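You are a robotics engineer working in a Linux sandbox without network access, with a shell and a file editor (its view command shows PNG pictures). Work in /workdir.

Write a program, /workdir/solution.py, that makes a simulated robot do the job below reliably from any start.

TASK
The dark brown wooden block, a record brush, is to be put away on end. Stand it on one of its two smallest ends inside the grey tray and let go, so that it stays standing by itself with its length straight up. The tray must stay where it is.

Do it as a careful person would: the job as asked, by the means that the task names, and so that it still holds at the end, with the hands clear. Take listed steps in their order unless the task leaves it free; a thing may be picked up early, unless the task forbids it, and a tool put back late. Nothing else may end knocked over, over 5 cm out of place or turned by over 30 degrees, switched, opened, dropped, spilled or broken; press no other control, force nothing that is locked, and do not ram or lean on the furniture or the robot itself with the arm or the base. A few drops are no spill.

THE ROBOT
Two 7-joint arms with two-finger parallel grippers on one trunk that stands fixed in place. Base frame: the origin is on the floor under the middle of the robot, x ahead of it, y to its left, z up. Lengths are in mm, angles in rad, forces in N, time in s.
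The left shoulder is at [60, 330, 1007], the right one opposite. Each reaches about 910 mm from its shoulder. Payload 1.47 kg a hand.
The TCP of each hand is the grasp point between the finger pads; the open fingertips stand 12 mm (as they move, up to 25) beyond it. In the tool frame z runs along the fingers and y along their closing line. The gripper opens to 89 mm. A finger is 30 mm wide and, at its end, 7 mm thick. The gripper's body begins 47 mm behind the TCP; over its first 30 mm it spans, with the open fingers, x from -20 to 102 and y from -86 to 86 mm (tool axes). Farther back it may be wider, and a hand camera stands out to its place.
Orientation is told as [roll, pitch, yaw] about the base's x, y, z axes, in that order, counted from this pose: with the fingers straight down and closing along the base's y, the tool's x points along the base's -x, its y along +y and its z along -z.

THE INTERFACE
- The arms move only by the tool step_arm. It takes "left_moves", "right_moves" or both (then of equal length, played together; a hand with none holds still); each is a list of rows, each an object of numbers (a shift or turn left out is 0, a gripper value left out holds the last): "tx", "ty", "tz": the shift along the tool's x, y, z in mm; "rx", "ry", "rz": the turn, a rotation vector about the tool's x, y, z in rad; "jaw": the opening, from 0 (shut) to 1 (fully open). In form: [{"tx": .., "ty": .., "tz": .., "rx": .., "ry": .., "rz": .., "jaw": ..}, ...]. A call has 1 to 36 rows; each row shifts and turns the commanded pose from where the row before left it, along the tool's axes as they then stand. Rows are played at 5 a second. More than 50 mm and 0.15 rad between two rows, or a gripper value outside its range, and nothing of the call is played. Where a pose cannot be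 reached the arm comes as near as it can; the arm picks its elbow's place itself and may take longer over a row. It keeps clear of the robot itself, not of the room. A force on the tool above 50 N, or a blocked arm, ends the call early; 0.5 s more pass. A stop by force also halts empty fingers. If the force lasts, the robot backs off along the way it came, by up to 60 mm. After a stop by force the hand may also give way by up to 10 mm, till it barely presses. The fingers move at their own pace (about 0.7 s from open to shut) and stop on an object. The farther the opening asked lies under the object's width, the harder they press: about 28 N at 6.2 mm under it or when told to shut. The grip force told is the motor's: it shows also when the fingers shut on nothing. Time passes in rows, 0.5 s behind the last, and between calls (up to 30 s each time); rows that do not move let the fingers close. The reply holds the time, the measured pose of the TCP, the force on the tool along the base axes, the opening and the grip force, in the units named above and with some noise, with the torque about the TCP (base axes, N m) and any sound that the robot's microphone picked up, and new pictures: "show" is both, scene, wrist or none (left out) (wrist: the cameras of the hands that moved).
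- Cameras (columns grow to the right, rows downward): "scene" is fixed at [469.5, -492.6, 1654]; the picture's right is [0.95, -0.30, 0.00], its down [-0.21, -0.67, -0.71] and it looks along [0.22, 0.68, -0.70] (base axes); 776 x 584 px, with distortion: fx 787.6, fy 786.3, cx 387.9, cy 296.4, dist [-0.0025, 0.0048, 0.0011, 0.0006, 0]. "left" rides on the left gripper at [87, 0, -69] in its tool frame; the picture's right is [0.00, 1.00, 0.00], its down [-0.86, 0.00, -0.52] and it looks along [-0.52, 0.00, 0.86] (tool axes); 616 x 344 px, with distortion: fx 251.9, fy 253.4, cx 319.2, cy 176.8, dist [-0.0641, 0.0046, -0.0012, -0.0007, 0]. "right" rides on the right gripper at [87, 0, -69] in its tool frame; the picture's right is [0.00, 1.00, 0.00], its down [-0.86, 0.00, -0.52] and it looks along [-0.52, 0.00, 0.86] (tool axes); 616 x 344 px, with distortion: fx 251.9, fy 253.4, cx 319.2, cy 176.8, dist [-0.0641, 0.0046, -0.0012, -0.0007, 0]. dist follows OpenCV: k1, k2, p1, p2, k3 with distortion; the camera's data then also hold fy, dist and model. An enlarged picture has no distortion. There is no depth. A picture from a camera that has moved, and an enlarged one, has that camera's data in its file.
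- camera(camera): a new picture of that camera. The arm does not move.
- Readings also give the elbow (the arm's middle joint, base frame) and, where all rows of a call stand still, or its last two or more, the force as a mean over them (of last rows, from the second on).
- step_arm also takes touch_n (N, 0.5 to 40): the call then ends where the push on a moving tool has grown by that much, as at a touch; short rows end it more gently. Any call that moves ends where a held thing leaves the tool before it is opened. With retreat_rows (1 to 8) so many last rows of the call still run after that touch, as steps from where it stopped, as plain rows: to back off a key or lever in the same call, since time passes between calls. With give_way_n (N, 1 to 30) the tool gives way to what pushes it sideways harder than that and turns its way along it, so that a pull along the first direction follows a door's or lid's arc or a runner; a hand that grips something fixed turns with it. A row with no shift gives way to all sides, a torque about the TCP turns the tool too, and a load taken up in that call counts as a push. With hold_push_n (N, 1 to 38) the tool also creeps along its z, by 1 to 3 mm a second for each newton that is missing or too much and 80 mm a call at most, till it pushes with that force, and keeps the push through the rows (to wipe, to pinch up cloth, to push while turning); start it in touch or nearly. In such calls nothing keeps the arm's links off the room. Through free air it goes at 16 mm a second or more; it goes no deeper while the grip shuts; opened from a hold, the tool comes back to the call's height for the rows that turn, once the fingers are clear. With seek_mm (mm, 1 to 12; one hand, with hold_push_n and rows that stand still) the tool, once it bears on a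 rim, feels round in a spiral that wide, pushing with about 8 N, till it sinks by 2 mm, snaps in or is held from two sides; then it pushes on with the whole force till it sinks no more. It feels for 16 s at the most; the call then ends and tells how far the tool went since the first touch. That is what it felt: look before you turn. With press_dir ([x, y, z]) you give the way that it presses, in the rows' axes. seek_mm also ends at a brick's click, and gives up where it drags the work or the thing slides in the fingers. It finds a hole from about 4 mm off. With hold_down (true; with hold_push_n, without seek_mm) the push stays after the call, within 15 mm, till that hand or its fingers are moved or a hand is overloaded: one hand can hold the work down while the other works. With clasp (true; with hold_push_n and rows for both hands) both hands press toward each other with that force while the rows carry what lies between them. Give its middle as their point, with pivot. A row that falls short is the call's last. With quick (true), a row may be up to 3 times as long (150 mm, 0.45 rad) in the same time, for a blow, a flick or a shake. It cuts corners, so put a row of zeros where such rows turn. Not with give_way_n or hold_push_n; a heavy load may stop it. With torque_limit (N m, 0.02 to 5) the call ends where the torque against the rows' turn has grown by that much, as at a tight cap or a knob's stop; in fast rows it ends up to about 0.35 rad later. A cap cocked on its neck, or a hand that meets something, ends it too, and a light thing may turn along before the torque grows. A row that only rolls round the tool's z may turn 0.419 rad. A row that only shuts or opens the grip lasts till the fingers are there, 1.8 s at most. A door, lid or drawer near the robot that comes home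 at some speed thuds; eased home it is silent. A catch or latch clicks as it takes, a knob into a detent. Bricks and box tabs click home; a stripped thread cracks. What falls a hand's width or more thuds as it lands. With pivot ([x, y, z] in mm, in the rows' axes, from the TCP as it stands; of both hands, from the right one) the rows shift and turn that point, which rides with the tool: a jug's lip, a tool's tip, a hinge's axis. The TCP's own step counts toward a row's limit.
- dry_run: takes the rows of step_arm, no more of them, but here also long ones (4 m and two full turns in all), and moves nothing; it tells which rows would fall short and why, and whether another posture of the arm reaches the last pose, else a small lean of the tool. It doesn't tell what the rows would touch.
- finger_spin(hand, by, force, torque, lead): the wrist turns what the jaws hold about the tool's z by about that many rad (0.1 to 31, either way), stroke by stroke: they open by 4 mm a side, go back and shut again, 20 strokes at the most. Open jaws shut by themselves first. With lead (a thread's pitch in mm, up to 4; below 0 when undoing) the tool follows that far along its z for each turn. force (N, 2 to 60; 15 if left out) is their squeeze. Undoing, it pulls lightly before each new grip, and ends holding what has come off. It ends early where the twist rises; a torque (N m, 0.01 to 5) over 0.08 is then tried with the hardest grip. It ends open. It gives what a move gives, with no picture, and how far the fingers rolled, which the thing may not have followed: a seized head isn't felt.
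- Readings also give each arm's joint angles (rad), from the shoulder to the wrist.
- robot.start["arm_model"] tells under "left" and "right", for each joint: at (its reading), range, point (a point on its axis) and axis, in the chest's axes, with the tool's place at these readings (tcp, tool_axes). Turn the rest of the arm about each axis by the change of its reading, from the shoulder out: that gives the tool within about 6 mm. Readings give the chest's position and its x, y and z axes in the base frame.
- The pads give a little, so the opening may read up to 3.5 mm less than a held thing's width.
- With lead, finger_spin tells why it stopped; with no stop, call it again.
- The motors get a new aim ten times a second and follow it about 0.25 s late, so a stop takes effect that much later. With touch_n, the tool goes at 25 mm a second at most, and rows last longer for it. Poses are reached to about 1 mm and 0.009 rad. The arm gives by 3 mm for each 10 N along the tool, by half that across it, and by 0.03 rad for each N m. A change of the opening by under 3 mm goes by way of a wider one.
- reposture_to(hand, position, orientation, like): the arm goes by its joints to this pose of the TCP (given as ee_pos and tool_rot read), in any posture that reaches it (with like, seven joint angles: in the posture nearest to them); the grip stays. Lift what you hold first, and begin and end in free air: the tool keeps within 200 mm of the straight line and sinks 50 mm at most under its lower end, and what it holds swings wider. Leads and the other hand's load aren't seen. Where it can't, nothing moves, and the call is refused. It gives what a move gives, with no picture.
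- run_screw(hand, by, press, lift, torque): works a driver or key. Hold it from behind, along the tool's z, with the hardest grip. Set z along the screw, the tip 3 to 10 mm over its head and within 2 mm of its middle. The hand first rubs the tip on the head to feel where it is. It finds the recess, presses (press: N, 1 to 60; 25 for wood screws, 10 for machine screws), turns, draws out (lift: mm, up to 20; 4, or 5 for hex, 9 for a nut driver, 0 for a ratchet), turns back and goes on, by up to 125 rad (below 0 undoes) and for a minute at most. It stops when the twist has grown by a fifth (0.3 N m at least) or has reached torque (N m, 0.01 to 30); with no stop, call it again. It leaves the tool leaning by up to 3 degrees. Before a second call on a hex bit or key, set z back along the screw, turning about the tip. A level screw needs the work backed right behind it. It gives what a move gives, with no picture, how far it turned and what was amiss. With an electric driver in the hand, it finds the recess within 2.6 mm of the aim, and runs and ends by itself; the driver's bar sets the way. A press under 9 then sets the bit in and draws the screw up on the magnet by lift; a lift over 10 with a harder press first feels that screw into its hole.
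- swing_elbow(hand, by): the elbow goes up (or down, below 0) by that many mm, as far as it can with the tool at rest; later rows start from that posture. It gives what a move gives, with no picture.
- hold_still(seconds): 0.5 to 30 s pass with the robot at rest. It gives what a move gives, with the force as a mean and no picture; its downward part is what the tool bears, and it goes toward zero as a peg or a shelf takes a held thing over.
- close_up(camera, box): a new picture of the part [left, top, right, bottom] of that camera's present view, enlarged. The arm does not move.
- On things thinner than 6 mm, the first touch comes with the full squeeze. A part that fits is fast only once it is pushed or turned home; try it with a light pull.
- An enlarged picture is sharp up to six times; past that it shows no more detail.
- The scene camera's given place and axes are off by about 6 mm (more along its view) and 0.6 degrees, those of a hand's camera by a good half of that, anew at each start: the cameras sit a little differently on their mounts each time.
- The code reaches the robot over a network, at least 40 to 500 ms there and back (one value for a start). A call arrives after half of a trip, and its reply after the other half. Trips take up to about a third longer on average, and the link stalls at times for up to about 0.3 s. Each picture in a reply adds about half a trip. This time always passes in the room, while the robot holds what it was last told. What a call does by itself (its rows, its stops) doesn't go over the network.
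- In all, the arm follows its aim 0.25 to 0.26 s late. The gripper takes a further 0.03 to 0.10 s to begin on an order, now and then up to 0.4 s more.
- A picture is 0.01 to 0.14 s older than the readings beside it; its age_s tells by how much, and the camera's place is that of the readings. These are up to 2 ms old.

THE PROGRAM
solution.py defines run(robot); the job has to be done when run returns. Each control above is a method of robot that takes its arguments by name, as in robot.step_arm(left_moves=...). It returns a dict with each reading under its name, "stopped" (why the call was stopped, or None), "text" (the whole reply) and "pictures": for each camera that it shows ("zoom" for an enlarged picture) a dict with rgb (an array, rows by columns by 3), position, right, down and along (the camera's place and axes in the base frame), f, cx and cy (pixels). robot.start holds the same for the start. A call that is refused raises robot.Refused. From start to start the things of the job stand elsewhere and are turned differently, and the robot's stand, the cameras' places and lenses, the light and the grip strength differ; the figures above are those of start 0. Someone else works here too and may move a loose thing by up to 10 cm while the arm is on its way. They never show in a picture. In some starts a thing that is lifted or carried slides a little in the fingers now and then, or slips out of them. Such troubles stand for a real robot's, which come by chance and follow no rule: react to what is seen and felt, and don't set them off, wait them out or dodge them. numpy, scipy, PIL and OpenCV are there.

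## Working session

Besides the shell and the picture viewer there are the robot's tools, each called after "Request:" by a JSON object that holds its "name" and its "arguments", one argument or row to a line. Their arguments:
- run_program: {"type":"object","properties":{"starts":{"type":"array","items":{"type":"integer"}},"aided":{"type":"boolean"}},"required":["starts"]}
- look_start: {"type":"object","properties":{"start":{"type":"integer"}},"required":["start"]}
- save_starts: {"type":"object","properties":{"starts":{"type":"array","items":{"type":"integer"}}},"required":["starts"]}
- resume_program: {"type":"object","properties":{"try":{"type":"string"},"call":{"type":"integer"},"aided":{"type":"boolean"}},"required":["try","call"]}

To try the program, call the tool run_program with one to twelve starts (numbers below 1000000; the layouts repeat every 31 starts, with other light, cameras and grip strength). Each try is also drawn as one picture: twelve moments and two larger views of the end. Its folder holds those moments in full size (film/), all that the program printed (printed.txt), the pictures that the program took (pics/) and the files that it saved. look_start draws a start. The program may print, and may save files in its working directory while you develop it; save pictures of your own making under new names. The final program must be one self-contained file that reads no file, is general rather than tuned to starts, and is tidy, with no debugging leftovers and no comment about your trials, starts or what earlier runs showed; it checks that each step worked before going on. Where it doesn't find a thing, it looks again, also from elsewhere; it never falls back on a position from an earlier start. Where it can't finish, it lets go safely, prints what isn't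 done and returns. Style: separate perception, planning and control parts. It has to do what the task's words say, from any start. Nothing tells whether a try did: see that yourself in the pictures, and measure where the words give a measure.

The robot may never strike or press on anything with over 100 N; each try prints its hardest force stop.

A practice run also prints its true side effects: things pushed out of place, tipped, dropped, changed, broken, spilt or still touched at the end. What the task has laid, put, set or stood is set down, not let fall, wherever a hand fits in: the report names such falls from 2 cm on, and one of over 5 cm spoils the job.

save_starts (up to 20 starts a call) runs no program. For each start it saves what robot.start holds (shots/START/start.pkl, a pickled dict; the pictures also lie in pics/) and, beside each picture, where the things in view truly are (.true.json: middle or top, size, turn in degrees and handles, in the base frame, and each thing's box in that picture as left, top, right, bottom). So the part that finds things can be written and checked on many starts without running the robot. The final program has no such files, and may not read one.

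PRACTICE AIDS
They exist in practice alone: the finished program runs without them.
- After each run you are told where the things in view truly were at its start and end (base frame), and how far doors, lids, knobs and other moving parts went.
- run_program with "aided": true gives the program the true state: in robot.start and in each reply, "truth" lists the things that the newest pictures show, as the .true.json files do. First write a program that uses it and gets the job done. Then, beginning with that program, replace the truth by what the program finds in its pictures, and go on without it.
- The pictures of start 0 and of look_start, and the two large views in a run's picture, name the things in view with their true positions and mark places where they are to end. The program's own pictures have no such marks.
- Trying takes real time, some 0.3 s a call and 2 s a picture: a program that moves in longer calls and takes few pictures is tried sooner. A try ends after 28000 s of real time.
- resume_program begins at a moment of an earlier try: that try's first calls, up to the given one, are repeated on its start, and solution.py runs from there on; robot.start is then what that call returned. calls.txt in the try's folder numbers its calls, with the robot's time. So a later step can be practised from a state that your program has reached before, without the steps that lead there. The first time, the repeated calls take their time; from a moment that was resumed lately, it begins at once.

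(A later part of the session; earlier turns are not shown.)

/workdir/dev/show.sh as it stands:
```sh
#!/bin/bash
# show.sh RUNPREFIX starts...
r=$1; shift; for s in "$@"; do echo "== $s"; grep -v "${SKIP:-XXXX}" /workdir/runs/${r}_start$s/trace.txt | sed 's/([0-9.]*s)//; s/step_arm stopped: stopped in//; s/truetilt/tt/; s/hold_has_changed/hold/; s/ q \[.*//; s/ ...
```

```bash
cd /workdir; ls; wc -l src/*.py; cat dev/build.sh; dev/show.sh 016 11 1 14 15 16 27
```

```text
dev
m4.png
pics
runs
shots
solution.py
src
start0
tab.py
  244 src/1_head.py
  310 src/2_perception.py
  352 src/3_perception.py
  346 src/4_planning.py
  408 src/5_control.py
 1660 total
#!/bin/bash
cd /workdir; cat src/[0-9]_*.py > solution.py
if [ "$1" = debug ]; then cat dev/debug_tail.py >> solution.py; fi
== 11
cwd /workdir/runs/016_start11 start 11
MODE (None, 0, 1, 0)
#0 survey : [882.1 -3.1 863.9] yaw 93 el 0.0 | err [ 3.1 -2.1 -2.1] yaw 1.0 tt 0 tray [ 2.8 -2. -2.1]
#0 drag : right tool [865.7 -9.7 902.3] slant 20 draw [-65.8 -23.9 0. ] slack 33
#7 find_brush : [878.4 0.8 863.9] yaw 93 el 0.0 | err [-0.6 1.8 -2.1] yaw 0.7 tt 0 tray [-2.9 3.7 -2.1]
#7 drag : right tool [862. -5.8 902.3] slant 20 draw [-65.8 -23.9 0. ] slack 35
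#11 find_brush : [882.6 1.8 854.5] yaw 94 el 0.0 | err [ 3.6 2.8 -11.5] yaw 1.9 tt 0 tray [ -4.3 10.2 -11.5]
#11 drag : right tool [866.2 -4.8 892.9] slant 20 draw [-65.8 -23.9 0. ] slack 29
#18 find_brush : [881.7 -1.8 854.5] yaw 94 el 0.0 | err [ 3.7 -1.8 -11.5] yaw 0.6 tt 0 tray [ -4.3 10.2 -11.5]
#18 drag : [881.7 -1.8 854.5] yaw 94 el 0.0 | err [ 3.7 -1.8 -11.5] yaw 0.6 tt 0 tray [ -4.3 10.2 -11.5]
#18 grasp : right d -2.0 h 28.4 sl 27.0 area 485 skew 48 open 89 slack 17 gap 89.1
#22 find_brush : [877.6 -0.7 865.9] yaw 93 el 0.0 | err [-0.4 -0.7 -0.1] yaw 0.0 tt 0 tray [-2.6 2.3 -0.1]
#22 grasp : right d -2.0 h 28.4 sl 27.0 area 485 skew 48 open 89 slack 23 gap 85.8
#27 straddle : True z 877.8
#29 choose_carry : upright True goal [673.4 117.5 960.3] head 26 slack 45 z [ 913.4 1041.6]
#33 hold : False [rough -3.1 axis -0.6] w 33.9 d -3.4 h 31.0 sl 27.0 [911.6 10.2 898.3] yaw 45 el -0.1 | err [ 2.6 2.2 -2.7] yaw 0.2 tt 0 tray [-2.6 2.3 -0.1]
#38 hold : False [rough -3.7 axis -0.2] w 33.9 d -3.3 h 30.7 sl 27.0 [684.6 122.8 986.5] yaw -167 el -88.3 | err [ 2.6 1.8 -3.5] yaw -8.8 tt 88 tray [ 0.6 -0.8 -0.1]
#42 hold : False [rough -3.7 axis -1.1] w 33.9 d -6.3 h 30.6 sl 27.0 [684.2 121.9 902.2] yaw -163 el -88.4 | err [ 2.2 0.9 -3.8] yaw -0.4 tt 88 tray [ 0.1 -0. -0.1]
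#42 lower : True [684.2 121.9 902.2] yaw -163 el -88.4 | err [ 2.2 0.9 -3.8] yaw -0.4 tt 88
#47 find_brush : [681.7 119.5 905.9] yaw -164 el -90.0 | err [ 1.7 -0.5 -0.1] yaw -9.8 tt 90 tray [ 0.1 -0. -0.1]
== 1
cwd /workdir/runs/016_start1 start 1
MODE ('drop', 14, 0, 1)
#0 survey : [829.7 41.2 861.4] yaw 54 el 0.0 | err [ 0.7 -0.8 -4.6] yaw 0.8 tt 0 tray [ 2.7 -0. -4.6]
#0 grasp : right d 30.0 h 36.9 sl 38.0 area 490 skew 6 open 89 slack 41 gap 2.4
#7 find_brush : [829.9 41.8 867.1] yaw 54 el 0.0 | err [ 0.9 -0.2 1.1] yaw 0.7 tt 0 tray [-0.4 0.8 1.1]
#7 grasp : right d 14.0 h 37.9 sl 45.0 area 471 skew 0 open 46 slack 36 gap 6.6
#11 find_brush : [829.5 41.7 867.2] yaw 53 el 0.0 | err [ 0.5 -0.3 1.2] yaw 0.5 tt 0 tray [-0.2 0.2 1.2]
#11 grasp : right d 14.0 h 37.9 sl 45.0 area 471 skew 0 open 46 slack 37 gap 5.4
#16 straddle : True z 888.5
#18 choose_carry : upright True goal [735.8 115.8 945.8] head 13 slack 51 z [ 974.4 1027.2]
SABOTAGE dropped at [769.9 108.1 990.5]
#25 find_brush : [790.3 12.3 885.5] yaw 122 el 21.5 | err [-0.7 1.3 0.5] yaw 0.1 tt 86 tray [-1.8 0.8 1.2]
#25 drag : right tool [784.8 9.7 929.3] slant 46 draw [ 12.2 -68.9 0. ] slack 73
#31 find_brush : [792.1 11.7 886.9] yaw 122 el 21.5 | err [1.1 0.7 1.9] yaw 0.3 tt 86 tray [-1.8 0.8 1.2]
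#31 drag : right tool [786.6 9.1 930.7] slant 46 draw [ 12.2 -68.9 0. ] slack 71
#35 find_brush : [790.9 13.4 881.4] yaw 122 el 21.5 | err [-0.1 2.4 -3.6] yaw -0.3 tt 86 tray [-1.8 0.8 1.2]
#35 drag : right tool [785.3 10.8 925.2] slant 46 draw [ 12.2 -68.9 0. ] slack 72
#43 find_brush : [792.6 12.5 884.9] yaw 121 el 17.6 | err [ 0.6 1.5 -0.1] yaw -1.1 tt 86 tray [-1.8 0.8 1.2]
#43 drag : [792.6 12.5 884.9] yaw 121 el 17.6 | err [ 0.6 1.5 -0.1] yaw -1.1 tt 86 tray [-1.8 0.8 1.2]
#43 grasp : left d 22.0 h 30.9 sl 38.0 area 723 skew 12 open 89 slack 58 gap 12.0
#51 find_brush : [793.9 11.4 883.5] yaw 121 el 20.4 | err [ 1.9 0.4 -1.5] yaw -0.6 tt 86 tray [-1.8 0.8 1.2]
#51 grasp : left d 22.0 h 29.7 sl 32.0 area 752 skew 6 open 89 slack 45 gap 11.8
#54 find_brush : [791.4 10.8 882.9] yaw 122 el 20.4 | err [-0.6 -0.2 -2.1] yaw 0.2 tt 86 tray [-1.8 0.8 1.2]
#54 grasp : left d 22.0 h 29.7 sl 32.0 area 752 skew 6 open 89 slack 48 gap 9.8
#59 straddle : True z 905.2
#61 choose_carry : upright True goal [742.4 115.8 937.6] head 23 slack 82 z [ 995.4 1019. ]
#65 hold : False [rough 3.0 axis -0.0] w 32.1 d 23.9 h 26.0 sl 32.0 [795.5 10.9 976.6] yaw -52 el -21.4 | err [ 0.5 -0.1 0.6] yaw 0.4 tt 83 tray [-1.8 0.8 1.2]
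#69 hold : False [rough 4.6 axis 0.1] w 32.1 d 21.2 h 25.7 sl 32.0 [750.3 119.4 987.8] yaw -161 el -88.4 | err [-0.7 -0.6 -0.2] yaw -0.6 tt 90 tray [-2.1 -1.7 1.2]
#73 hold : False [rough 4.3 axis 0.4] w 32.1 d 21.1 h 25.6 sl 32.0 [750.5 119.2 906.3] yaw -157 el -88.8 | err [-0.5 0.2 0.3] yaw 4.1 tt 90 tray [-0.3 -0.2 1.2]
#73 lower : True [750.5 119.2 906.3] yaw -157 el -88.8 | err [-0.5 0.2 0.3] yaw 4.1 tt 90
#78 find_brush : [748.3 116.9 907.2] yaw -158 el -90.0 | err [-1.7 -2.1 1.2] yaw 89.2 tt 90 tray [-0.3 -0.2 1.2]
== 14
cwd /workdir/runs/016_start14 start 14
MODE ('drop', 16)
#0 survey : [804.5 -0.7 867.3] yaw -158 el 0.0 | err [-1.5 -1.7 1.3] yaw -1.7 tt 0 tray [-1.5 -0.1 1.3]
#0 grasp : right d 22.0 h 30.9 sl 38.0 area 723 skew 0 open 89 slack 105 gap 48.1
#7 find_brush : [806.3 1. 865.4] yaw -156 el 0.0 | err [ 0.3 0. -0.6] yaw 0.2 tt 0 tray [-0.6 1.5 -0.6]
#7 grasp : right d 22.0 h 30.9 sl 38.0 area 723 skew 0 open 89 slack 103 gap 49.5
#10 find_brush : [805.8 1.4 866.4] yaw -156 el 0.0 | err [-0.2 0.4 0.4] yaw -0.0 tt 0 tray [-0.5 0.7 0.4]
#10 grasp : right d 22.0 h 30.9 sl 38.0 area 723 skew 0 open 89 slack 103 gap 48.4
#15 straddle : True z 881.4
#17 choose_carry : upright True goal [647.9 141.9 936.8] head 79 slack 61 z [ 916.3 1018.2]
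SABOTAGE dropped at [669.3 137.4 990.5]
#24 find_brush : [597.7 154.7 883.8] yaw 29 el -15.8 | err [-0.3 -1.3 -0.2] yaw 0.1 tt 17 tray [ 0. -0.2 0.4]
#24 grasp : right d 22.0 h 36.9 sl 38.0 area 490 skew 18 open 89 slack 119 gap 13.3
#30 find_brush : [595.9 156. 885.6] yaw 30 el -15.8 | err [-2.1 0. 1.6] yaw 0.9 tt 17 tray [ 0. -0.2 0.4]
#30 grasp : right d 22.0 h 36.9 sl 38.0 area 490 skew 24 open 89 slack 106 gap 12.2
#33 find_brush : [597. 156.5 884.8] yaw 30 el -15.8 | err [-1. 0.5 0.8] yaw 0.7 tt 17 tray [-0. 0.2 0.4]
#33 grasp : right d 22.0 h 36.9 sl 38.0 area 490 skew 24 open 89 slack 105 gap 11.3
#38 straddle : True z 910.5
#40 choose_carry : upright True goal [643.1 136.6 937.3] head 69 slack 83 z [ 993.8 1018.7]
#44 hold : False [rough 0.3 axis -0.5] w 34.2 d 25.7 h 37.2 sl 38.0 [605. 149.1 966.9] yaw 5 el -15.0 | err [-0. 0.1 -0.1] yaw -0.2 tt 16 tray [1.1 0.4 0.8]
#48 hold : False [rough 0.2 axis -1.1] w 34.2 d 25.8 h 37.4 sl 38.0 [650.5 155.1 991.5] yaw -106 el -88.8 | err [-0.5 0.1 0.5] yaw -47.5 tt 89 tray [1.1 0.4 0.8]
#52 hold : False [rough 0.6 axis -0.4] w 34.2 d 25.7 h 37.1 sl 38.0 [650.5 154.8 906.3] yaw -104 el -88.9 | err [-0.5 -0.2 0.3] yaw -45.7 tt 90 tray [-0.8 -0. 0.8]
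#52 lower : True [650.5 154.8 906.3] yaw -104 el -88.9 | err [-0.5 -0.2 0.3] yaw -45.7 tt 90
#57 find_brush : [651.1 153.4 906.8] yaw 78 el -90.0 | err [ 0.1 -0.6 0.8] yaw 9.3 tt 90 tray [-0.8 -0. 0.8]
== 15
cwd /workdir/runs/016_start15 start 15
MODE ('drop', 12)
#0 survey : [925.2 102.1 866.6] yaw -177 el 0.0 | err [-1.8 -0.9 0.6] yaw -0.1 tt 0 tray [-1.7 -1.6 0.6]
#0 grasp : left d 14.0 h 29.7 sl 32.0 area 709 skew 6 open 89 slack 33 gap 29.2
#7 find_brush : [927.8 103.3 866.6] yaw -177 el 0.0 | err [0.8 0.3 0.6] yaw -0.0 tt 0 tray [-5.7 -2. 0.6]
#7 grasp : left d 14.0 h 29.7 sl 32.0 area 709 skew 6 open 89 slack 31 gap 32.3
#10 find_brush : [927.4 102.6 865.1] yaw -177 el 0.0 | err [ 0.4 -0.4 -0.9] yaw 0.5 tt 0 tray [-4.1 0.1 -0.9]
#10 grasp : left d 14.0 h 29.7 sl 32.0 area 709 skew 6 open 89 slack 30 gap 33.5
#15 straddle : True z 878.8
#17 choose_carry : upright True goal [639.9 166.7 943.4] head -57 slack 189 z [ 913.8 1024.8]
SABOTAGE dropped at [745.9 141.1 988.2]
#24 find_brush : [854. 50.9 865.1] yaw 119 el 0.0 | err [ 0. -0.1 -1.9] yaw 1.1 tt 90 tray [-0.4 0.3 -0.9]
#24 grasp : left d 22.0 h 30.9 sl 38.0 area 723 skew 12 open 89 slack 45 gap 19.1
#30 find_brush : [855.6 50.7 865.1] yaw 119 el 0.0 | err [ 1.6 -0.3 -1.9] yaw 0.8 tt 90 tray [-0.4 0.3 -0.9]
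#30 grasp : left d 22.0 h 30.9 sl 38.0 area 723 skew 12 open 89 slack 43 gap 19.6
#33 find_brush : [854.1 50.7 864.6] yaw 119 el 0.0 | err [ 0.1 -0.3 -2.4] yaw 0.6 tt 90 tray [-0.5 0.1 -1.4]
#33 grasp : left d 22.0 h 30.9 sl 38.0 area 723 skew 12 open 89 slack 44 gap 19.1
#38 straddle : True z 880.5
#40 choose_carry : upright True goal [637.6 150.5 935. ] head 24 slack 205 z [ 914.5 1016.4]
#44 hold : False [rough -0.2 axis -0.3] w 32.1 d 25.4 h 29.6 sl 38.0 [859.6 53. 900.8] yaw -50 el 0.0 | err [0.6 0. 0.8] yaw 0.4 tt 90 tray [-0.5 0.1 -1.4]
#48 hold : False [rough 0.3 axis 0.5] w 32.1 d 25.6 h 29.0 sl 38.0 [648.3 154.7 989.8] yaw -167 el -88.7 | err [-0.7 -0.3 0.8] yaw 15.4 tt 91 tray [ 1.8 0. -1.4]
#52 hold : True [rough 0.2 axis -2.9] w 32.1 d 24.8 h 26.3 sl 35.1 [647.3 154.4 906.8] yaw 30 el -88.3 | err [-1.7 -0.6 0.8] yaw 30.1 tt 91 tray [ 0. 1.4 -1.4]
#52 lower : False [647.3 154.4 906.8] yaw 30 el -88.3 | err [-1.7 -0.6 0.8] yaw 30.1 tt 91
#53 choose_carry : upright True goal [642.2 153.6 932.1] head 24 slack 195 z [942. 942.5]
#57 hold : False [rough 3.3 axis -0.4] w 32.1 d 24.8 h 26.2 sl 35.1 [646.7 154.5 914.6] yaw 32 el -88.4 | err [-2.3 -1.5 -0.4] yaw 30.8 tt 91 tray [ 0.2 1.3 -1.4]
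#61 hold : False [rough 3.1 axis -0.6] w 32.1 d 24.8 h 26.4 sl 35.1 [650.6 157.7 916.1] yaw -156 el -88.5 | err [-2.4 -1.3 0.1] yaw 3.7 tt 90 tray [-0. 1.4 -1.4]
#64 hold : False [rough 3.0 axis 0.1] w 32.1 d 24.8 h 26.3 sl 35.1 [651. 157.6 907.6] yaw -150 el -88.7 | err [-2. -0.4 0.6] yaw 7.8 tt 90 tray [-0.4 1.4 -1.4]
#64 lower : True [651. 157.6 907.6] yaw -150 el -88.7 | err [-2. -0.4 0.6] yaw 7.8 tt 90
#69 find_brush : [651.5 158. 904.6] yaw 34 el -90.0 | err [ 0.5 1. -1.4] yaw -70.1 tt 90 tray [-0.4 1.4 -1.4]
== 16
cwd /workdir/runs/016_start16 start 16
MODE ('drop', 18)
#0 survey : [855.4 18.8 861.3] yaw 10 el 0.0 | err [ 6.4 1.8 -4.7] yaw 0.4 tt 0 tray [ 5.4 1. -4.7]
#0 grasp : right d 22.0 h 30.9 sl 38.0 area 723 skew 0 open 89 slack 46 gap 19.0
#7 find_brush : [846.5 17.4 868.6] yaw 11 el 0.0 | err [-2.5 0.4 2.6] yaw 0.5 tt 0 tray [-1.3 1.1 2.6]
#7 grasp : right d 22.0 h 30.9 sl 38.0 area 723 skew 0 open 89 slack 55 gap 18.6
#10 find_brush : [848.1 17.4 864.9] yaw 10 el 0.0 | err [-0.9 0.4 -1.1] yaw 0.4 tt 0 tray [-1.7 3.2 -1.1]
#10 grasp : right d 22.0 h 30.9 sl 38.0 area 723 skew 0 open 89 slack 53 gap 20.8
#15 straddle : True z 879.5
#17 choose_carry : upright True goal [680.9 109.6 935.2] head 76 slack 54 z [ 915.2 1016.6]
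SABOTAGE dropped at [684.5 123.9 985.9]
#24 find_brush : [674.2 96.9 882.8] yaw 45 el -15.8 | err [ 1.2 1.9 -0.2] yaw 0.3 tt 165 tray [ 1.3 1.9 -1.1]
#24 grasp : right d 22.0 h 30.9 sl 38.0 area 723 skew 0 open 89 slack 129 gap 11.7
#30 find_brush : [672.4 96.3 883.8] yaw 45 el -15.8 | err [-0.6 1.3 0.8] yaw -0.2 tt 165 tray [ 1.3 1.9 -1.1]
#30 grasp : right d 22.0 h 30.9 sl 38.0 area 723 skew 0 open 89 slack 131 gap 13.0
#33 find_brush : [672.7 95.2 881.8] yaw 45 el -15.8 | err [-0.3 0.2 -1.2] yaw -0.2 tt 165 tray [ 0.5 0.3 -1.1]
#33 grasp : right d 22.0 h 30.9 sl 38.0 area 723 skew 0 open 89 slack 131 gap 11.3
#38 straddle : True z 903.8
#40 choose_carry : upright True goal [670.8 118.3 937.5] head 6 slack 72 z [ 988.6 1018.9]
#44 hold : False [rough -0.3 axis 0.1] w 34.0 d 21.3 h 28.3 sl 38.0 [673.1 96.5 968.1] yaw 45 el -16.1 | err [0.1 0.5 0.1] yaw -0.1 tt 164 tray [-0.2 -0.3 1.1]
#49 hold : False [rough -0.6 axis 1.3] w 34.0 d 21.3 h 28.6 sl 38.0 [683.2 118.9 988.2] yaw -174 el -88.9 | err [ 0.2 -0.1 -0.8] yaw -12.4 tt 92 tray [-0.2 -0.3 1.1]
#53 hold : False [rough -0.4 axis -1.5] w 34.0 d 21.1 h 28.0 sl 38.0 [682.3 119.6 905.6] yaw -180 el -89.0 | err [-0.7 -0.4 -0.4] yaw -15.6 tt 92 tray [0.3 0.2 1.1]
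#53 lower : True [682.3 119.6 905.6] yaw -180 el -89.0 | err [-0.7 -0.4 -0.4] yaw -15.6 tt 92
#58 find_brush : [681. 120.5 907.1] yaw 3 el -90.0 | err [-2. 0.5 1.1] yaw -1.9 tt 90 tray [0.3 0.2 1.1]
== 27
cwd /workdir/runs/016_start27 start 27
MODE None
#0 survey : [874.7 139.8 869. ] yaw 61 el 0.0 | err [-7.3 -0.2 3. ] yaw -0.2 tt 0 tray [-2.3 -0.5 3. ]
#0 grasp : left d 22.0 h 28.4 sl 27.0 area 777 skew 36 open 89 slack 32 gap 15.9
#7 find_brush : [880.8 141.3 869. ] yaw 61 el 0.0 | err [-1.2 1.3 3. ] yaw 0.1 tt 0 tray [-2.3 -0.5 3. ]
#7 grasp : left d 14.0 h 28.4 sl 27.0 area 743 skew 36 open 89 slack 30 gap 17.6
#10 find_brush : [882.3 140.3 865.2] yaw 61 el 0.0 | err [ 0.3 0.3 -0.8] yaw 0.4 tt 0 tray [-2.3 -0.5 -0.8]
#10 grasp : left d 14.0 h 28.4 sl 27.0 area 743 skew 36 open 89 slack 27 gap 15.5
#15 straddle : True z 877.9
#17 choose_carry : upright True goal [533.7 268.6 943.5] head -38 slack 304 z [ 912.8 1024.9]
#21 hold : False [rough -1.2 axis -1.6] w 33.8 d 22.5 h 28.9 sl 27.0 [898.5 135.4 901.4] yaw 26 el 0.4 | err [-0.5 -0.6 -0.6] yaw -0.3 tt 0 tray [-2.3 -0.5 -0.8]
#26 hold : False [rough 0.8 axis -1.1] w 33.8 d 22.2 h 28.2 sl 27.0 [544. 263.6 995.1] yaw 150 el -88.3 | err [-0. -0.4 0.1] yaw -20.8 tt 89 tray [-0. -0. -0.8]
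#30 hold : False [rough 1.8 axis -2.6] w 33.8 d 22.3 h 28.1 sl 27.0 [542.7 263. 906.4] yaw 146 el -88.6 | err [-0.3 0. 0.4] yaw -24.1 tt 89 tray [-0.5 0.2 0.5]
#30 lower : True [542.7 263. 906.4] yaw 146 el -88.6 | err [-0.3 0. 0.4] yaw -24.1 tt 89
#35 find_brush : [540.9 263.8 906.5] yaw 147 el -90.0 | err [-0.1 -0.2 0.5] yaw 5.3 tt 90 tray [-0.5 0.2 0.5]
```

```bash
cd /workdir; cat src/1_head.py src/2_perception.py
```

```text
"""Stand the record brush on end inside the grey tray.

The brush is gripped near one end with the fingers slanted along it, so that a half roll of the
wrist turns it upright. A brush that the arm cannot meet squarely is pinched askew, which swings
it into line; if that hold is poor, the brush is drawn to a better place and gripped anew.

Parts: geometry, robot model, perception, planning, control. Units are mm, rad and N. A pose is a
4 x 4 matrix in the base frame; most functions also take stacks of poses.
"""
from dataclasses import dataclass
from itertools import product

import cv2
import numpy as np
from scipy import ndimage
from scipy.spatial.transform import Rotation

BRUSH_HALF = np.array([52.0, 17.0, 16.0])
TRAY_HALF = np.array([80.0, 70.0, 15.0])
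TRAY_WALL = 3.0
TRAY_FLOOR = 4.0
JAW_SPAN = 89.0
HANDS = ("left", "right")
UP = np.array([0.0, 0.0, 1.0])


# =============================================================================================
# Geometry
# =============================================================================================

CORNERS = np.array(list(product((-1.0, 1.0), repeat=3)))


def unit(vectors):
    return vectors / np.maximum(np.linalg.norm(vectors, axis=-1, keepdims=True), 1e-9)


def turn(rotvec):
    """Rotation matrices of rotation vectors."""
    rotvec = np.array(rotvec, float)
    return Rotation.from_rotvec(rotvec.reshape(-1, 3)).as_matrix().reshape(rotvec.shape + (3,))


def rotvec_of(rotation):
    return Rotation.from_matrix(rotation.reshape(-1, 3, 3)).as_rotvec().reshape(rotation.shape[:-1])


def pose(rotation, position):
    position = np.asarray(position, float)
    result = np.zeros(np.broadcast_shapes(rotation.shape[:-2], position.shape[:-1]) + (4, 4))
    result[..., :3, :3], result[..., :3, 3], result[..., 3, 3] = rotation, position, 1.0
    return result


def shifted(poses, offset):
    return pose(poses[..., :3, :3], poses[..., :3, 3] + offset)


def to_world(poses, points):
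    return points @ np.swapaxes(poses[..., :3, :3], -1, -2) + poses[..., None, :3, 3]


def to_local(frame, points):
    return (points - frame[:3, 3]) @ frame[:3, :3]


def gap_between(a, b):
    """Distance and angle between poses."""
    angle = rotvec_of(np.swapaxes(a[..., :3, :3], -1, -2) @ b[..., :3, :3])
    return np.linalg.norm(a[..., :3, 3] - b[..., :3, 3], axis=-1), np.linalg.norm(angle, axis=-1)


def blend(a, b, shares):
    """Poses at the given shares of the straight way from a to b."""
    shares = np.asarray(shares, float)[:, None]
    rotation = a[:3, :3] @ turn(shares * rotvec_of(a[:3, :3].T @ b[:3, :3]))
    return pose(rotation, a[:3, 3] + shares * (b[:3, 3] - a[:3, 3]))


def subdivide(poses, step, angle):
    """The poses after the first, with more put in between so that no step is too long."""
    parts = []
    for a, b in zip(poses[:-1], poses[1:]):
        distance, swing = gap_between(a, b)
        count = int(max(1, np.ceil(distance / step), np.ceil(swing / angle)))
        parts.append(blend(a, b, np.arange(1, count + 1) / count))
    return np.concatenate(parts)


def box_distance(points, half):
    """Signed distance of points from a box (or rectangle) about the origin."""
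    beyond = np.abs(points) - half
    return np.linalg.norm(np.maximum(beyond, 0), axis=-1) + np.minimum(beyond.max(axis=-1), 0)


def box_points(half, spacing, faces=False):
    """Points along the edges of a box about the origin, or all over its faces."""
    axes = [np.linspace(-1, 1, int(np.ceil(2 * h / spacing)) + 1) for h in half]
    grid = np.array(list(product(*axes)))
    return half * grid[(np.abs(grid) == 1).sum(axis=1) >= (1 if faces else 2)]


def rounded_box(half, radii):
    """Vertices of a box whose edges are rounded, by one radius or by one for each axis."""
    bulges = unit(np.array(list(product((0.0, 1.0), repeat=3)))[1:])
    return (CORNERS[:, None] * (half + np.multiply(radii, bulges - 1))).reshape(-1, 3)


def ramp(values, zero_at, one_at):
    return np.clip((values - zero_at) / (one_at - zero_at), 0.0, 1.0)


# =============================================================================================
# Robot model
# =============================================================================================

TOOL_AT_ZERO = np.diag([-1.0, 1.0, -1.0])
FINGER_HALF_WIDTH = 15.0


def tool_pose(reading, hand):
    rotation = Rotation.from_euler("xyz", reading[f"{hand}_tool_rot"]).as_matrix()
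    return pose(rotation @ TOOL_AT_ZERO, reading[f"{hand}_ee_pos"])


def fingertip_reach(opening):
    """How far the fingertips stand beyond the TCP; they swing forward as they close."""
    return np.sqrt(55.0 ** 2 - (opening / 2 - 9.0) ** 2) - 30.0


def hand_boxes(opening):
    """The hand as boxes (middle, half size) in the tool frame; the first two are the pads."""
    inner, tip = opening / 2, fingertip_reach(opening)
    finger = [(FINGER_HALF_WIDTH, inner + 0.3, inner + 7.6, tip - 37, tip - 0.6),
              (10, inner + 7, inner + 14, tip - 37, tip - 16),
              (16, inner + 1, inner + 21, tip - 52, tip - 37),
              (16, inner + 1, inner + 33, tip - 70, tip - 52),
              (10, 30, 56 + opening / 3, tip - 102, tip - 66)]
    spans = [(-x, x, *sorted((side * y0, side * y1)), z0, z1)
             for x, y0, y1, z0, z1 in finger for side in (-1, 1)]
    spans += [(-22, 22, -53, 53, -80, -47), (-32, 32, -53, 53, -115, -80),   # body
              (-39, 39, -53, 53, -175, -115), (-58, -30, -16, 16, -132, -72),
              (74, 102, -15, 15, -80, -60), (80, 113, -15, 15, -100, -76),   # camera
              (32, 80, -6, 6, -122, -86)]
    spans = np.array(spans, float).reshape(-1, 3, 2)
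    return list(zip(spans.mean(axis=2), (spans[..., 1] - spans[..., 0]) / 2))


def hand_points(opening):
    """Points on the hand in the tool frame, densest on the fingers."""
    return np.concatenate([middle + box_points(half, 8.0 if i < 6 else 18.0, faces=i < 2)
                           for i, (middle, half) in enumerate(hand_boxes(opening))])


class ArmModel:
    """Kinematics and rough shape of one arm, for stacks of postures."""

    WRIST_SPHERES = 7

    def __init__(self, start, hand):
        model = start["arm_model"][hand]
        chest = pose(np.array(start["chest axes"]).T, start["chest position"])
        self.zero = np.array(model["at"])
        self.low, self.high = np.array(model["range"]).T
        self.points = to_world(chest, np.array(model["point"]))
        self.axes = unit(np.array(model["axis"]) @ chest[:3, :3].T)
        self.tool = chest @ pose(np.array(model["tool_axes"]).T, model["tcp"])
        self.shoulder, elbow, wrist = self.points[[1, 3, 4]]
        self.length = np.linalg.norm(elbow - self.shoulder) + np.linalg.norm(wrist - elbow)
        offset = to_local(self.tool, wrist)
        self.wrist_back, self.wrist_aside = -offset[2], np.hypot(offset[0], offset[1])

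    def forward(self, joints):
        """Tool poses, and the points and axes of the joints."""
        moved, points, axes = pose(np.eye(3), np.zeros((len(joints), 3))), [], []
        for point, axis, angle in zip(self.points, self.axes, (joints - self.zero).T):
            points.append(to_world(moved, point[None])[:, 0])
            axes.append(moved[:, :3, :3] @ axis)
            rotation = turn(angle[:, None] * axis)
            moved = moved @ pose(rotation, point - rotation @ point)
        return moved @ self.tool, np.stack(points, axis=1), np.stack(axes, axis=1)

    def solve(self, targets, joints, rounds=60):
        """Postures near the given ones for the target poses, and by how much each misses."""
        joints = np.array(np.broadcast_to(joints, (len(targets), 7)))
        for _ in range(rounds):
            tool, points, axes = self.forward(joints)
            twist = rotvec_of(targets[:, :3, :3] @ np.swapaxes(tool[:, :3, :3], 1, 2))
            error = np.concatenate([targets[:, :3, 3] - tool[:, :3, 3], 200 * twist], axis=1)
            miss = np.linalg.norm(error, axis=1)
            if miss.max() < 0.3:
                break
            sweep = np.concatenate([np.cross(axes, tool[:, None, :3, 3] - points), 200 * axes], 2)
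            damped = np.swapaxes(sweep, 1, 2) @ sweep + 30 * np.eye(6)
            step = (sweep @ np.linalg.solve(damped, error[..., None]))[..., 0]
            step /= np.maximum(1, np.abs(step).max(axis=1, keepdims=True) / 0.2)
            joints = np.clip(joints + step, self.low + 0.04, self.high - 0.04)
        return joints, miss

    def follow(self, paths, joints):
        """Postures along each of a stack of paths, and the worst miss of each."""
        postures, worst = [], np.zeros(len(paths))
        for targets in np.swapaxes(paths, 0, 1):
            joints, miss = self.solve(targets, joints, rounds=12)
            postures.append(joints)
            worst = np.maximum(worst, miss)
        return np.stack(postures, axis=1), worst

    def elbow_up(self, targets):
        """Postures with the elbow high, to begin the search for the target poses from."""
        towards = targets[:, :3, 3] - self.shoulder
        joints = np.tile([0.0, 0.8, 0.0, 1.3, 0.0, 0.4, 0.0], (len(targets), 1))
        joints[:, 0] = np.arctan2(towards[:, 1], towards[:, 0]) * self.axes[0, 2]
        tool, _, axes = self.forward(joints)
        have, want = tool[:, :3, 0], targets[:, :3, 0]
        joints[:, 6] = np.arctan2((np.cross(have, want) * axes[:, 6]).sum(1), (have * want).sum(1))
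        return np.clip(joints, self.low + 0.1, self.high - 0.1)

    def slack(self, targets):
        """By how much the arm falls short of its full stretch at the target poses."""
        towards = targets[..., :3, 3] - self.shoulder
        along = (towards * targets[..., :3, 2]).sum(axis=-1)
        across = np.sqrt(np.maximum((towards ** 2).sum(axis=-1) - along ** 2, 0))
        return self.length - np.hypot(along - self.wrist_back, across - self.wrist_aside)

    def spheres(self, joints):
        """Middles and radii of spheres that cover the links; those of the wrist come last."""
        tool, points, axes = self.forward(joints)
        shoulder, elbow, wrist = points[:, 1], points[:, 3], points[:, 4]
        upper, hinge, pivot = points[:, 2] - shoulder, axes[:, 3], axes[:, 5]
        fore = axes[:, 4] * np.sign((axes[:, 4] * (wrist - elbow)).sum(axis=1, keepdims=True))
        flange, fingers = points[:, 6], tool[:, :3, 2]
        cover = [(shoulder + upper * share, 54) for share in (0.2, 0.45, 0.7)]
        cover += [(elbow + hinge * side, 48) for side in (-5, 45, 95)]
        cover += [((elbow + wrist - fore * 265) / 2 + hinge * 105, 40)]
        cover += [(wrist - fore * 265 + hinge * side, 48) for side in (45, 85)]
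        cover += [(wrist - fore * back, 48) for back in (275, 235, 195, 160)]
        cover += [(wrist - fore * 115 + pivot * 30, 42), (wrist - fore * 60 + pivot * 55, 40)]
        cover += [(wrist + pivot * side, 43) for side in (-5, 30, 62)]
        cover += [(flange - fingers * back, 41) for back in (20, 65, 110)]
        cover += [((wrist + flange - fingers * 50) / 2, 42)]
        return np.stack([middle for middle, _ in cover], axis=1), np.array([r for _, r in cover])


# =============================================================================================
# Perception
# =============================================================================================

BRUSH_SHAPE = rounded_box(BRUSH_HALF - 0.3, 6.0)
TRAY_SHAPE = rounded_box(TRAY_HALF, (6.0, 6.0, 1.5))
BRUSH_POINTS = box_points(BRUSH_HALF, 6.0)

# The brush lying and standing: its attitude, the height of its middle, and how many yaws to try.
RESTING = ((np.eye(3), BRUSH_HALF[2], 1), (turn([0.0, np.pi / 2, 0.0]), BRUSH_HALF[0], 3))

# The freedoms of a fit, as rows of shifts and turns in the base frame.
SLIDE = np.eye(6)[[0, 1, 5]]
SLIDE_AND_RISE = np.eye(6)[[0, 1, 2, 5]]
FREE = np.eye(6)


def tray_walls(tray):
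    """The tray's walls as boxes (pose, half size)."""
    walls = []
    for axis, side in product((0, 1), (-1, 1)):
        middle, half = np.zeros(3), TRAY_HALF.copy()
        middle[axis], half[axis] = side * (TRAY_HALF[axis] - TRAY_WALL / 2), TRAY_WALL / 2
        walls.append((shifted(tray, tray[:3, :3] @ middle), half))
    return walls


def tray_gap(tray, points):
    """Signed distance of points from the tray's walls."""
    local = to_local(tray, points)
    aside = np.abs(box_distance(local[..., :2], TRAY_HALF[:2] - TRAY_WALL / 2)) - TRAY_WALL / 2
    above = local[..., 2] - TRAY_HALF[2]
    outside = np.hypot(np.maximum(aside, 0), np.maximum(above, 0))
    return outside + np.minimum(np.maximum(aside, above), 0)


def colour_maps(rgb, wood):
    """How much each pixel looks like desk, brush, tray or finger, and the desk's own colour.

    Colours are log ratios taken relative to the desk's wood, which cancels the camera's cast and
    exposure. The given wood colour serves when too little of the desk is in the picture.
    """
    logs = np.log(cv2.GaussianBlur(rgb.astype(np.float32), (0, 0), 0.7) + 4)
    colour = np.dstack([logs[..., 0] - logs[..., 1], logs[..., 2] - logs[..., 1], logs.mean(2)])
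    red, blue, light = np.moveaxis(colour, 2, 0)
    woody = (red > 0.19) & (red < 0.45) & (blue > -0.65) & (blue < -0.28)
    if wood is not None:
        woody &= np.abs(1.35 * (red - wood[0]) + blue - wood[1]) < 0.08
    if woody.mean() > 0.04:
        wood = np.median(colour[woody & (light >= np.median(light[woody]))], axis=0)
    red, blue, light = np.moveaxis(colour - ((0.3, -0.44, 4.4) if wood is None else wood), 2, 0)
    ruddy, grey = 1.35 * red + blue, blue - red - 0.35 * light
    brown = ramp(ruddy + 0.5 * light, 0.35, 0.25) * ramp(light, -0.1, -0.35)
    burgundy = ramp(ruddy, 1.08, 0.96) * ramp(light, -0.45, -0.62)
    brush = (np.maximum(brown, burgundy) * ramp(ruddy - 0.055 * light, 0.06, 0.13)
             * ramp(red, -0.17, -0.1))
    maps = {
        "desk": ramp(np.abs(ruddy + 0.04), 0.16, 0.1) * ramp(grey, 0.32, 0.24)
        * ramp(light, -1.5, -1.2),
        "brush": brush,
        "tray": ramp(grey, 0.28, 0.52) * ramp(np.abs(ruddy), 0.24, 0.14) * ramp(light, 0.7, 0.5)
        * (1 - brush),
        "finger": ramp(light, -0.2, -0.9),
    }
    return {name: value.astype(np.float32) for name, value in maps.items()}, wood


class View:
    """One picture: its camera, its colour maps, and the parts of the robot that may hide things."""

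    def __init__(self, camera, picture, maps, boxes, spheres):
        self.camera, self.maps, self.boxes, self.spheres = camera, maps, boxes, spheres
        self.rgb = picture["rgb"].astype(np.float32)
        self.axes = np.array([picture["right"], picture["down"], picture["along"]], float)
        self.nominal = np.array(picture["position"], float)
        self.position = self.nominal
        self.focal = np.array([picture["f"], picture.get("fy", picture["f"])])
        self.centre = np.array([picture["cx"], picture["cy"]])
        self.dist = np.array(picture.get("dist", np.zeros(5)), float)

    def correct(self, offset):
        """Move the camera from its given place by an offset along its own axes."""
        self.position = self.nominal + offset @ self.axes

    def plane(self, points):
        local = (points - self.position) @ self.axes.T
        return local[..., :2] / np.maximum(local[..., 2:], 1.0)

    def project(self, points):
        x, y = np.moveaxis(np.clip(self.plane(points), -1.8, 1.8), -1, 0)
        k1, k2, p1, p2, k3 = self.dist
        r2 = x * x + y * y
        gain = 1 + r2 * (k1 + r2 * (k2 + r2 * k3))
        bent = [x * gain + 2 * p1 * x * y + p2 * (r2 + 2 * x * x),
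                y * gain + 2 * p2 * x * y + p1 * (r2 + 2 * y * y)]
        return np.stack(bent, axis=-1) * self.focal + self.centre

    def rays(self, pixels):
        flat = ((pixels - self.centre) / self.focal).reshape(-1, 1, 2)
        flat = cv2.undistortPoints(flat, np.eye(3), self.dist)[:, 0]
        return unit(np.c_[flat, np.ones(len(flat))] @ self.axes)

    def onto_level(self, pixels, height):
        rays = self.rays(pixels)
        return self.position + rays * (height - self.position[2]) / np.minimum(rays[:, 2:], -0.05)

    def mm_per_pixel(self, point):
        return max((point - self.position) @ self.axes[2], 30.0) / self.focal[0]

    def frames(self, points):
        pixels = self.project(points)
        within = (pixels > 3) & (pixels < np.array(self.rgb.shape[1::-1]) - 4)
        return within.all(axis=-1) & ((points - self.position) @ self.axes[2] > 30)

    def sees(self, points, boxes=()):
        """Which points are in the picture and not behind the robot or the given boxes."""
        seen, sight = self.frames(points), points - self.position
        for frame, half in (*self.boxes, *boxes):
            origin, way = to_local(frame, self.position), sight @ frame[:3, :3] + 1e-9
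            ends = np.stack([(-half - origin) / way, (half - origin) / way])
            enter, leave = ends.min(axis=0).max(axis=1), ends.max(axis=0).min(axis=1)
            seen &= ~((enter < leave) & (enter > 0) & (enter < 1))
        middles, radii = self.spheres
        share = np.clip(sight @ (middles - self.position).T / (sight ** 2).sum(1)[:, None], 0, 1)
        passing = self.position + share[..., None] * sight[:, None] - middles
        return seen & (np.linalg.norm(passing, axis=2) > radii).all(axis=1)

    def silhouettes(self, boxes):
        """A mask of the pixels that the boxes (pose, half size) cover."""
        mask = np.zeros(self.rgb.shape[:2], np.uint8)
        for frame, half in boxes:
            corners = to_world(frame, CORNERS * half)
            if ((corners - self.position) @ self.axes[2]).min() > 5:
                cv2.fillConvexPoly(mask, cv2.convexHull(self.project(corners).astype(np.int32)), 1)
        return mask

    def blobs(self, name):
        """Pixel lists of the largest patches of one colour class, the robot's hands left out."""
        mask = (self.maps[name] > 0.5) & (self.silhouettes(self.boxes) == 0)
        mask = cv2.morphologyEx(mask.astype(np.uint8), cv2.MORPH_OPEN, np.ones((3, 3), np.uint8))
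        count, labels, stats, _ = cv2.connectedComponentsWithStats(mask)
        largest = sorted(range(1, count), key=lambda i: -stats[i, cv2.CC_STAT_AREA])[:8]
        return [np.argwhere(labels == i)[:, ::-1].astype(float) for i in largest
                if stats[i, cv2.CC_STAT_AREA] >= 60]


def sample(image, pixels):
    pixels = pixels.reshape(len(pixels), -1, 2).astype(np.float32)
    return cv2.remap(image, pixels, None, cv2.INTER_LINEAR, borderMode=cv2.BORDER_REPLICATE)


def outline(view, shape, frame, count=90):
    """Points of a convex shape on its outline in a view, and the outward normals in the picture."""
    flat = view.plane(to_world(frame, shape)).astype(np.float32)
    ring = cv2.convexHull(flat, returnPoints=False).ravel()
    ring = np.r_[ring, ring[0]]
    run = np.r_[0, np.cumsum(np.linalg.norm(np.diff(flat[ring], axis=0), axis=1))]
    stations = (np.arange(count) + 0.5) / count * run[-1]
    edge = np.clip(np.searchsorted(run, stations) - 1, 0, len(ring) - 2)
    a, b = shape[ring[edge]], shape[ring[edge + 1]]
    points = a + (b - a) * ((stations - run[edge]) / np.maximum(np.diff(run)[edge], 1e-9))[:, None]
    tangent = view.project(to_world(frame, points + 0.01 * (b - a)))
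    tangent = unit(tangent - view.project(to_world(frame, points)))
    return points, np.c_[tangent[:, 1], -tangent[:, 0]]


def find_edges(view, name, pixels, normals, span):
    """How far along each normal a colour class ends, in pixels, and whether it clearly does."""
    width = 4
    reach = int(np.ceil(span)) + width
    offsets = np.arange(-reach, reach + 1.0)
    values = sample(view.maps[name], pixels[:, None] + offsets[:, None] * normals[:, None])
    means = np.lib.stride_tricks.sliding_window_view(values, width, axis=1).mean(axis=2)
    drop = means[:, :-width - 1] - means[:, width + 1:]
    offsets = offsets[width:-width]
    best = (drop - 0.25 * (offsets / max(span, 1.0)) ** 2).argmax(axis=1)
    rough, clear = offsets[best], drop[np.arange(len(best)), best] > 0.4
    near = rough[:, None] + np.arange(-3, 3.01, 0.5)
    colours = sample(view.rgb, pixels[:, None] + near[..., None] * normals[:, None])
    contrast = unit(colours[:, -3:].mean(axis=1) - colours[:, :3].mean(axis=1))
    slope = np.maximum((np.diff(colours, axis=1) * contrast[:, None]).sum(axis=2), 1e-6)
    slope = np.maximum(slope - 0.4 * slope.max(axis=1, keepdims=True), 0)
    return (slope * (near[:, 1:] - 0.25)).sum(axis=1) / slope.sum(axis=1), clear


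def moved_by(frame, motion):
    """A pose after a shift and a turn about its middle; the turn is given as mm at 50 mm."""
    return pose(turn(motion[3:] / 50.0) @ frame[:3, :3], frame[:3, 3] + motion[:3])


def robust_step(slopes, errors, weights, scale):
    """The least-squares step that heeds errors far beyond the scale less and less."""
    step = np.zeros(slopes.shape[1])
    for _ in range(4):
        heeded = slopes.T * weights / (1 + ((errors - slopes @ step) / scale) ** 2)
        damping = 0.003 * weights.sum() * np.eye(len(step))
        step = np.linalg.solve(heeded @ slopes + damping, heeded @ errors)
    return step


def edge_errors(view, name, points, normals, frame, freedoms, span):
    """Errors in mm between outline points and the picture's edges, and how motions change them."""
    scale = view.mm_per_pixel(frame[:3, 3])
    pixels = view.project(to_world(frame, points))
    offsets, clear = find_edges(view, name, pixels, normals, max(span / scale, 2.0))
    slopes = [((view.project(to_world(moved_by(frame, motion), points)) - pixels) * normals).sum(1)
              for motion in freedoms]
    return scale * np.array(slopes).T[clear], scale * offsets[clear]


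def fit_shape(views, name, shape, frame, freedoms, boxes=(), spans=(24, 16, 10, 6, 4, 3, 3)):
    """Move a shape, in the given freedoms, till its outline lies on the edges in the views."""
    for span in spans:
        slopes, errors, weights = [], [], []
        for view in views:
            points, normals = outline(view, shape, frame)
            seen = view.sees(to_world(frame, points), boxes)
            if seen.sum() >= 8:
                slope, error = edge_errors(view, name, points[seen], normals[seen], frame,
                                           freedoms, span)
                distance = np.linalg.norm(frame[:3, 3] - view.position)
                slopes.append(slope)
                errors.append(error)
                weights.append(np.full(len(error), (200.0 / (distance + 50.0)) ** 2))
        if sum(map(len, errors)) < 8:
            break
        step = robust_step(*map(np.concatenate, (slopes, errors, weights)), span / 3)
        frame = moved_by(frame, step @ freedoms)
    return frame


def agreement(views, name, shape, frame, boxes=(), tolerance=2.0):
    """How well the views bear out a shape at a pose, from 0 to 1."""
    borne, shown = 0.0, 0.0
    for view in views:
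        points, normals = outline(view, shape, frame)
        seen = view.sees(to_world(frame, points), boxes)
        inner = to_world(frame, np.concatenate([points * 0.75, points * 0.4]))
        scale = view.mm_per_pixel(frame[:3, 3])
        nearer = inner + unit(view.position - inner) * BRUSH_HALF[1]
        inner = inner[view.sees(nearer, boxes)]
        if seen.sum() < 8 or not len(inner):
            continue
        allowed = max(tolerance + 0.003 * np.linalg.norm(frame[:3, 3] - view.position), scale)
        pixels = view.project(to_world(frame, points[seen]))
        offsets, clear = find_edges(view, name, pixels, normals[seen], 2 * allowed / scale)
        filled = sample(view.maps[name], view.project(inner)).mean()
        borne += filled * (clear * ramp(np.abs(offsets) * scale, 1.5 * allowed, allowed / 2)).sum()
        shown += seen.sum()
    return borne / (shown + 10.0)


def finger_offset(views_and_hands):
    """How far a hand camera sits from its given place, judged by where it shows the fingertips."""
    offset = np.zeros(3)
    for span in (6, 4, 3, 2, 2):
        slopes, errors = [], []
        for view, tool, opening in views_and_hands:
            view.correct(offset)
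            for middle, half in hand_boxes(opening)[:2]:
                frame = tool @ pose(np.eye(3), middle)
                points, normals = outline(view, rounded_box(half, 1.5), frame)
                at_tip = points[:, 2] > half[2] - 16
                inward = points[:, 1] * np.sign(middle[1]) < 0
                bare = at_tip | (inward & (points[:, 2] > 4 - half[2]))
                slope, error = edge_errors(view, "finger", points[bare], normals[bare], frame,
                                           np.c_[-view.axes, np.zeros((3, 3))], span)
                slopes.append(slope)
                errors.append(error)
        slopes, errors = np.concatenate(slopes), np.concatenate(errors)
        if len(errors) < 30:
            return np.zeros(3)
        offset = offset + robust_step(slopes, errors, np.ones(len(errors)), span / 3)
    return offset


def level_guess(view, pixels, height):
    """The middle and the yaw of a patch, taken to lie level at a height."""
    points = view.onto_level(pixels[::max(1, len(pixels) // 600)], height)
    (x, y), (length, width), degrees = cv2.minAreaRect(points[:, :2].astype(np.float32))
    return np.array([x, y, height]), np.radians(degrees + 90 * (length < width))


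def find_tray(views):
    """The tray's pose, or None. Its height follows from its size in the pictures."""
    best, best_score = None, 0.4
    for view in views:
        for pixels in view.blobs("tray"):
            ray = view.rays(pixels.mean(axis=0))[0]
            solid_angle = len(pixels) / view.focal.prod() * (ray @ view.axes[2]) ** 3
            length, width, height = 2 * TRAY_HALF
            facing = length * width * abs(ray[2]) + 1.2 * length * height * np.hypot(*ray[:2])
            middle = view.position + ray * np.sqrt(facing / solid_angle)
            if ray[2] > -0.2 or not 500 < middle[2] < 1100 or np.hypot(*middle[:2]) > 1100:
                continue
            middle, yaw = level_guess(view, pixels, middle[2])
            for quarter in (0, np.pi / 2):
                tray = fit_shape([view], "tray", TRAY_SHAPE, pose(turn(UP * (yaw + quarter)), middle),
                                 SLIDE_AND_RISE)
                if agreement([view], "tray", TRAY_SHAPE, tray) < 0.5:
                    continue
                own = [fit_shape([v], "tray", TRAY_SHAPE, tray, SLIDE) for v in views]
                score = np.mean([agreement([v], "tray", TRAY_SHAPE, frame)
                                 for v, frame in zip(views, own) if v.sees(frame[None, :3, 3])[0]]
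                                or [0.0])
                if score > best_score:
                    best, best_score = tray, score
    return None if best is None else fit_shape(views, "tray", TRAY_SHAPE, best, SLIDE_AND_RISE)
```

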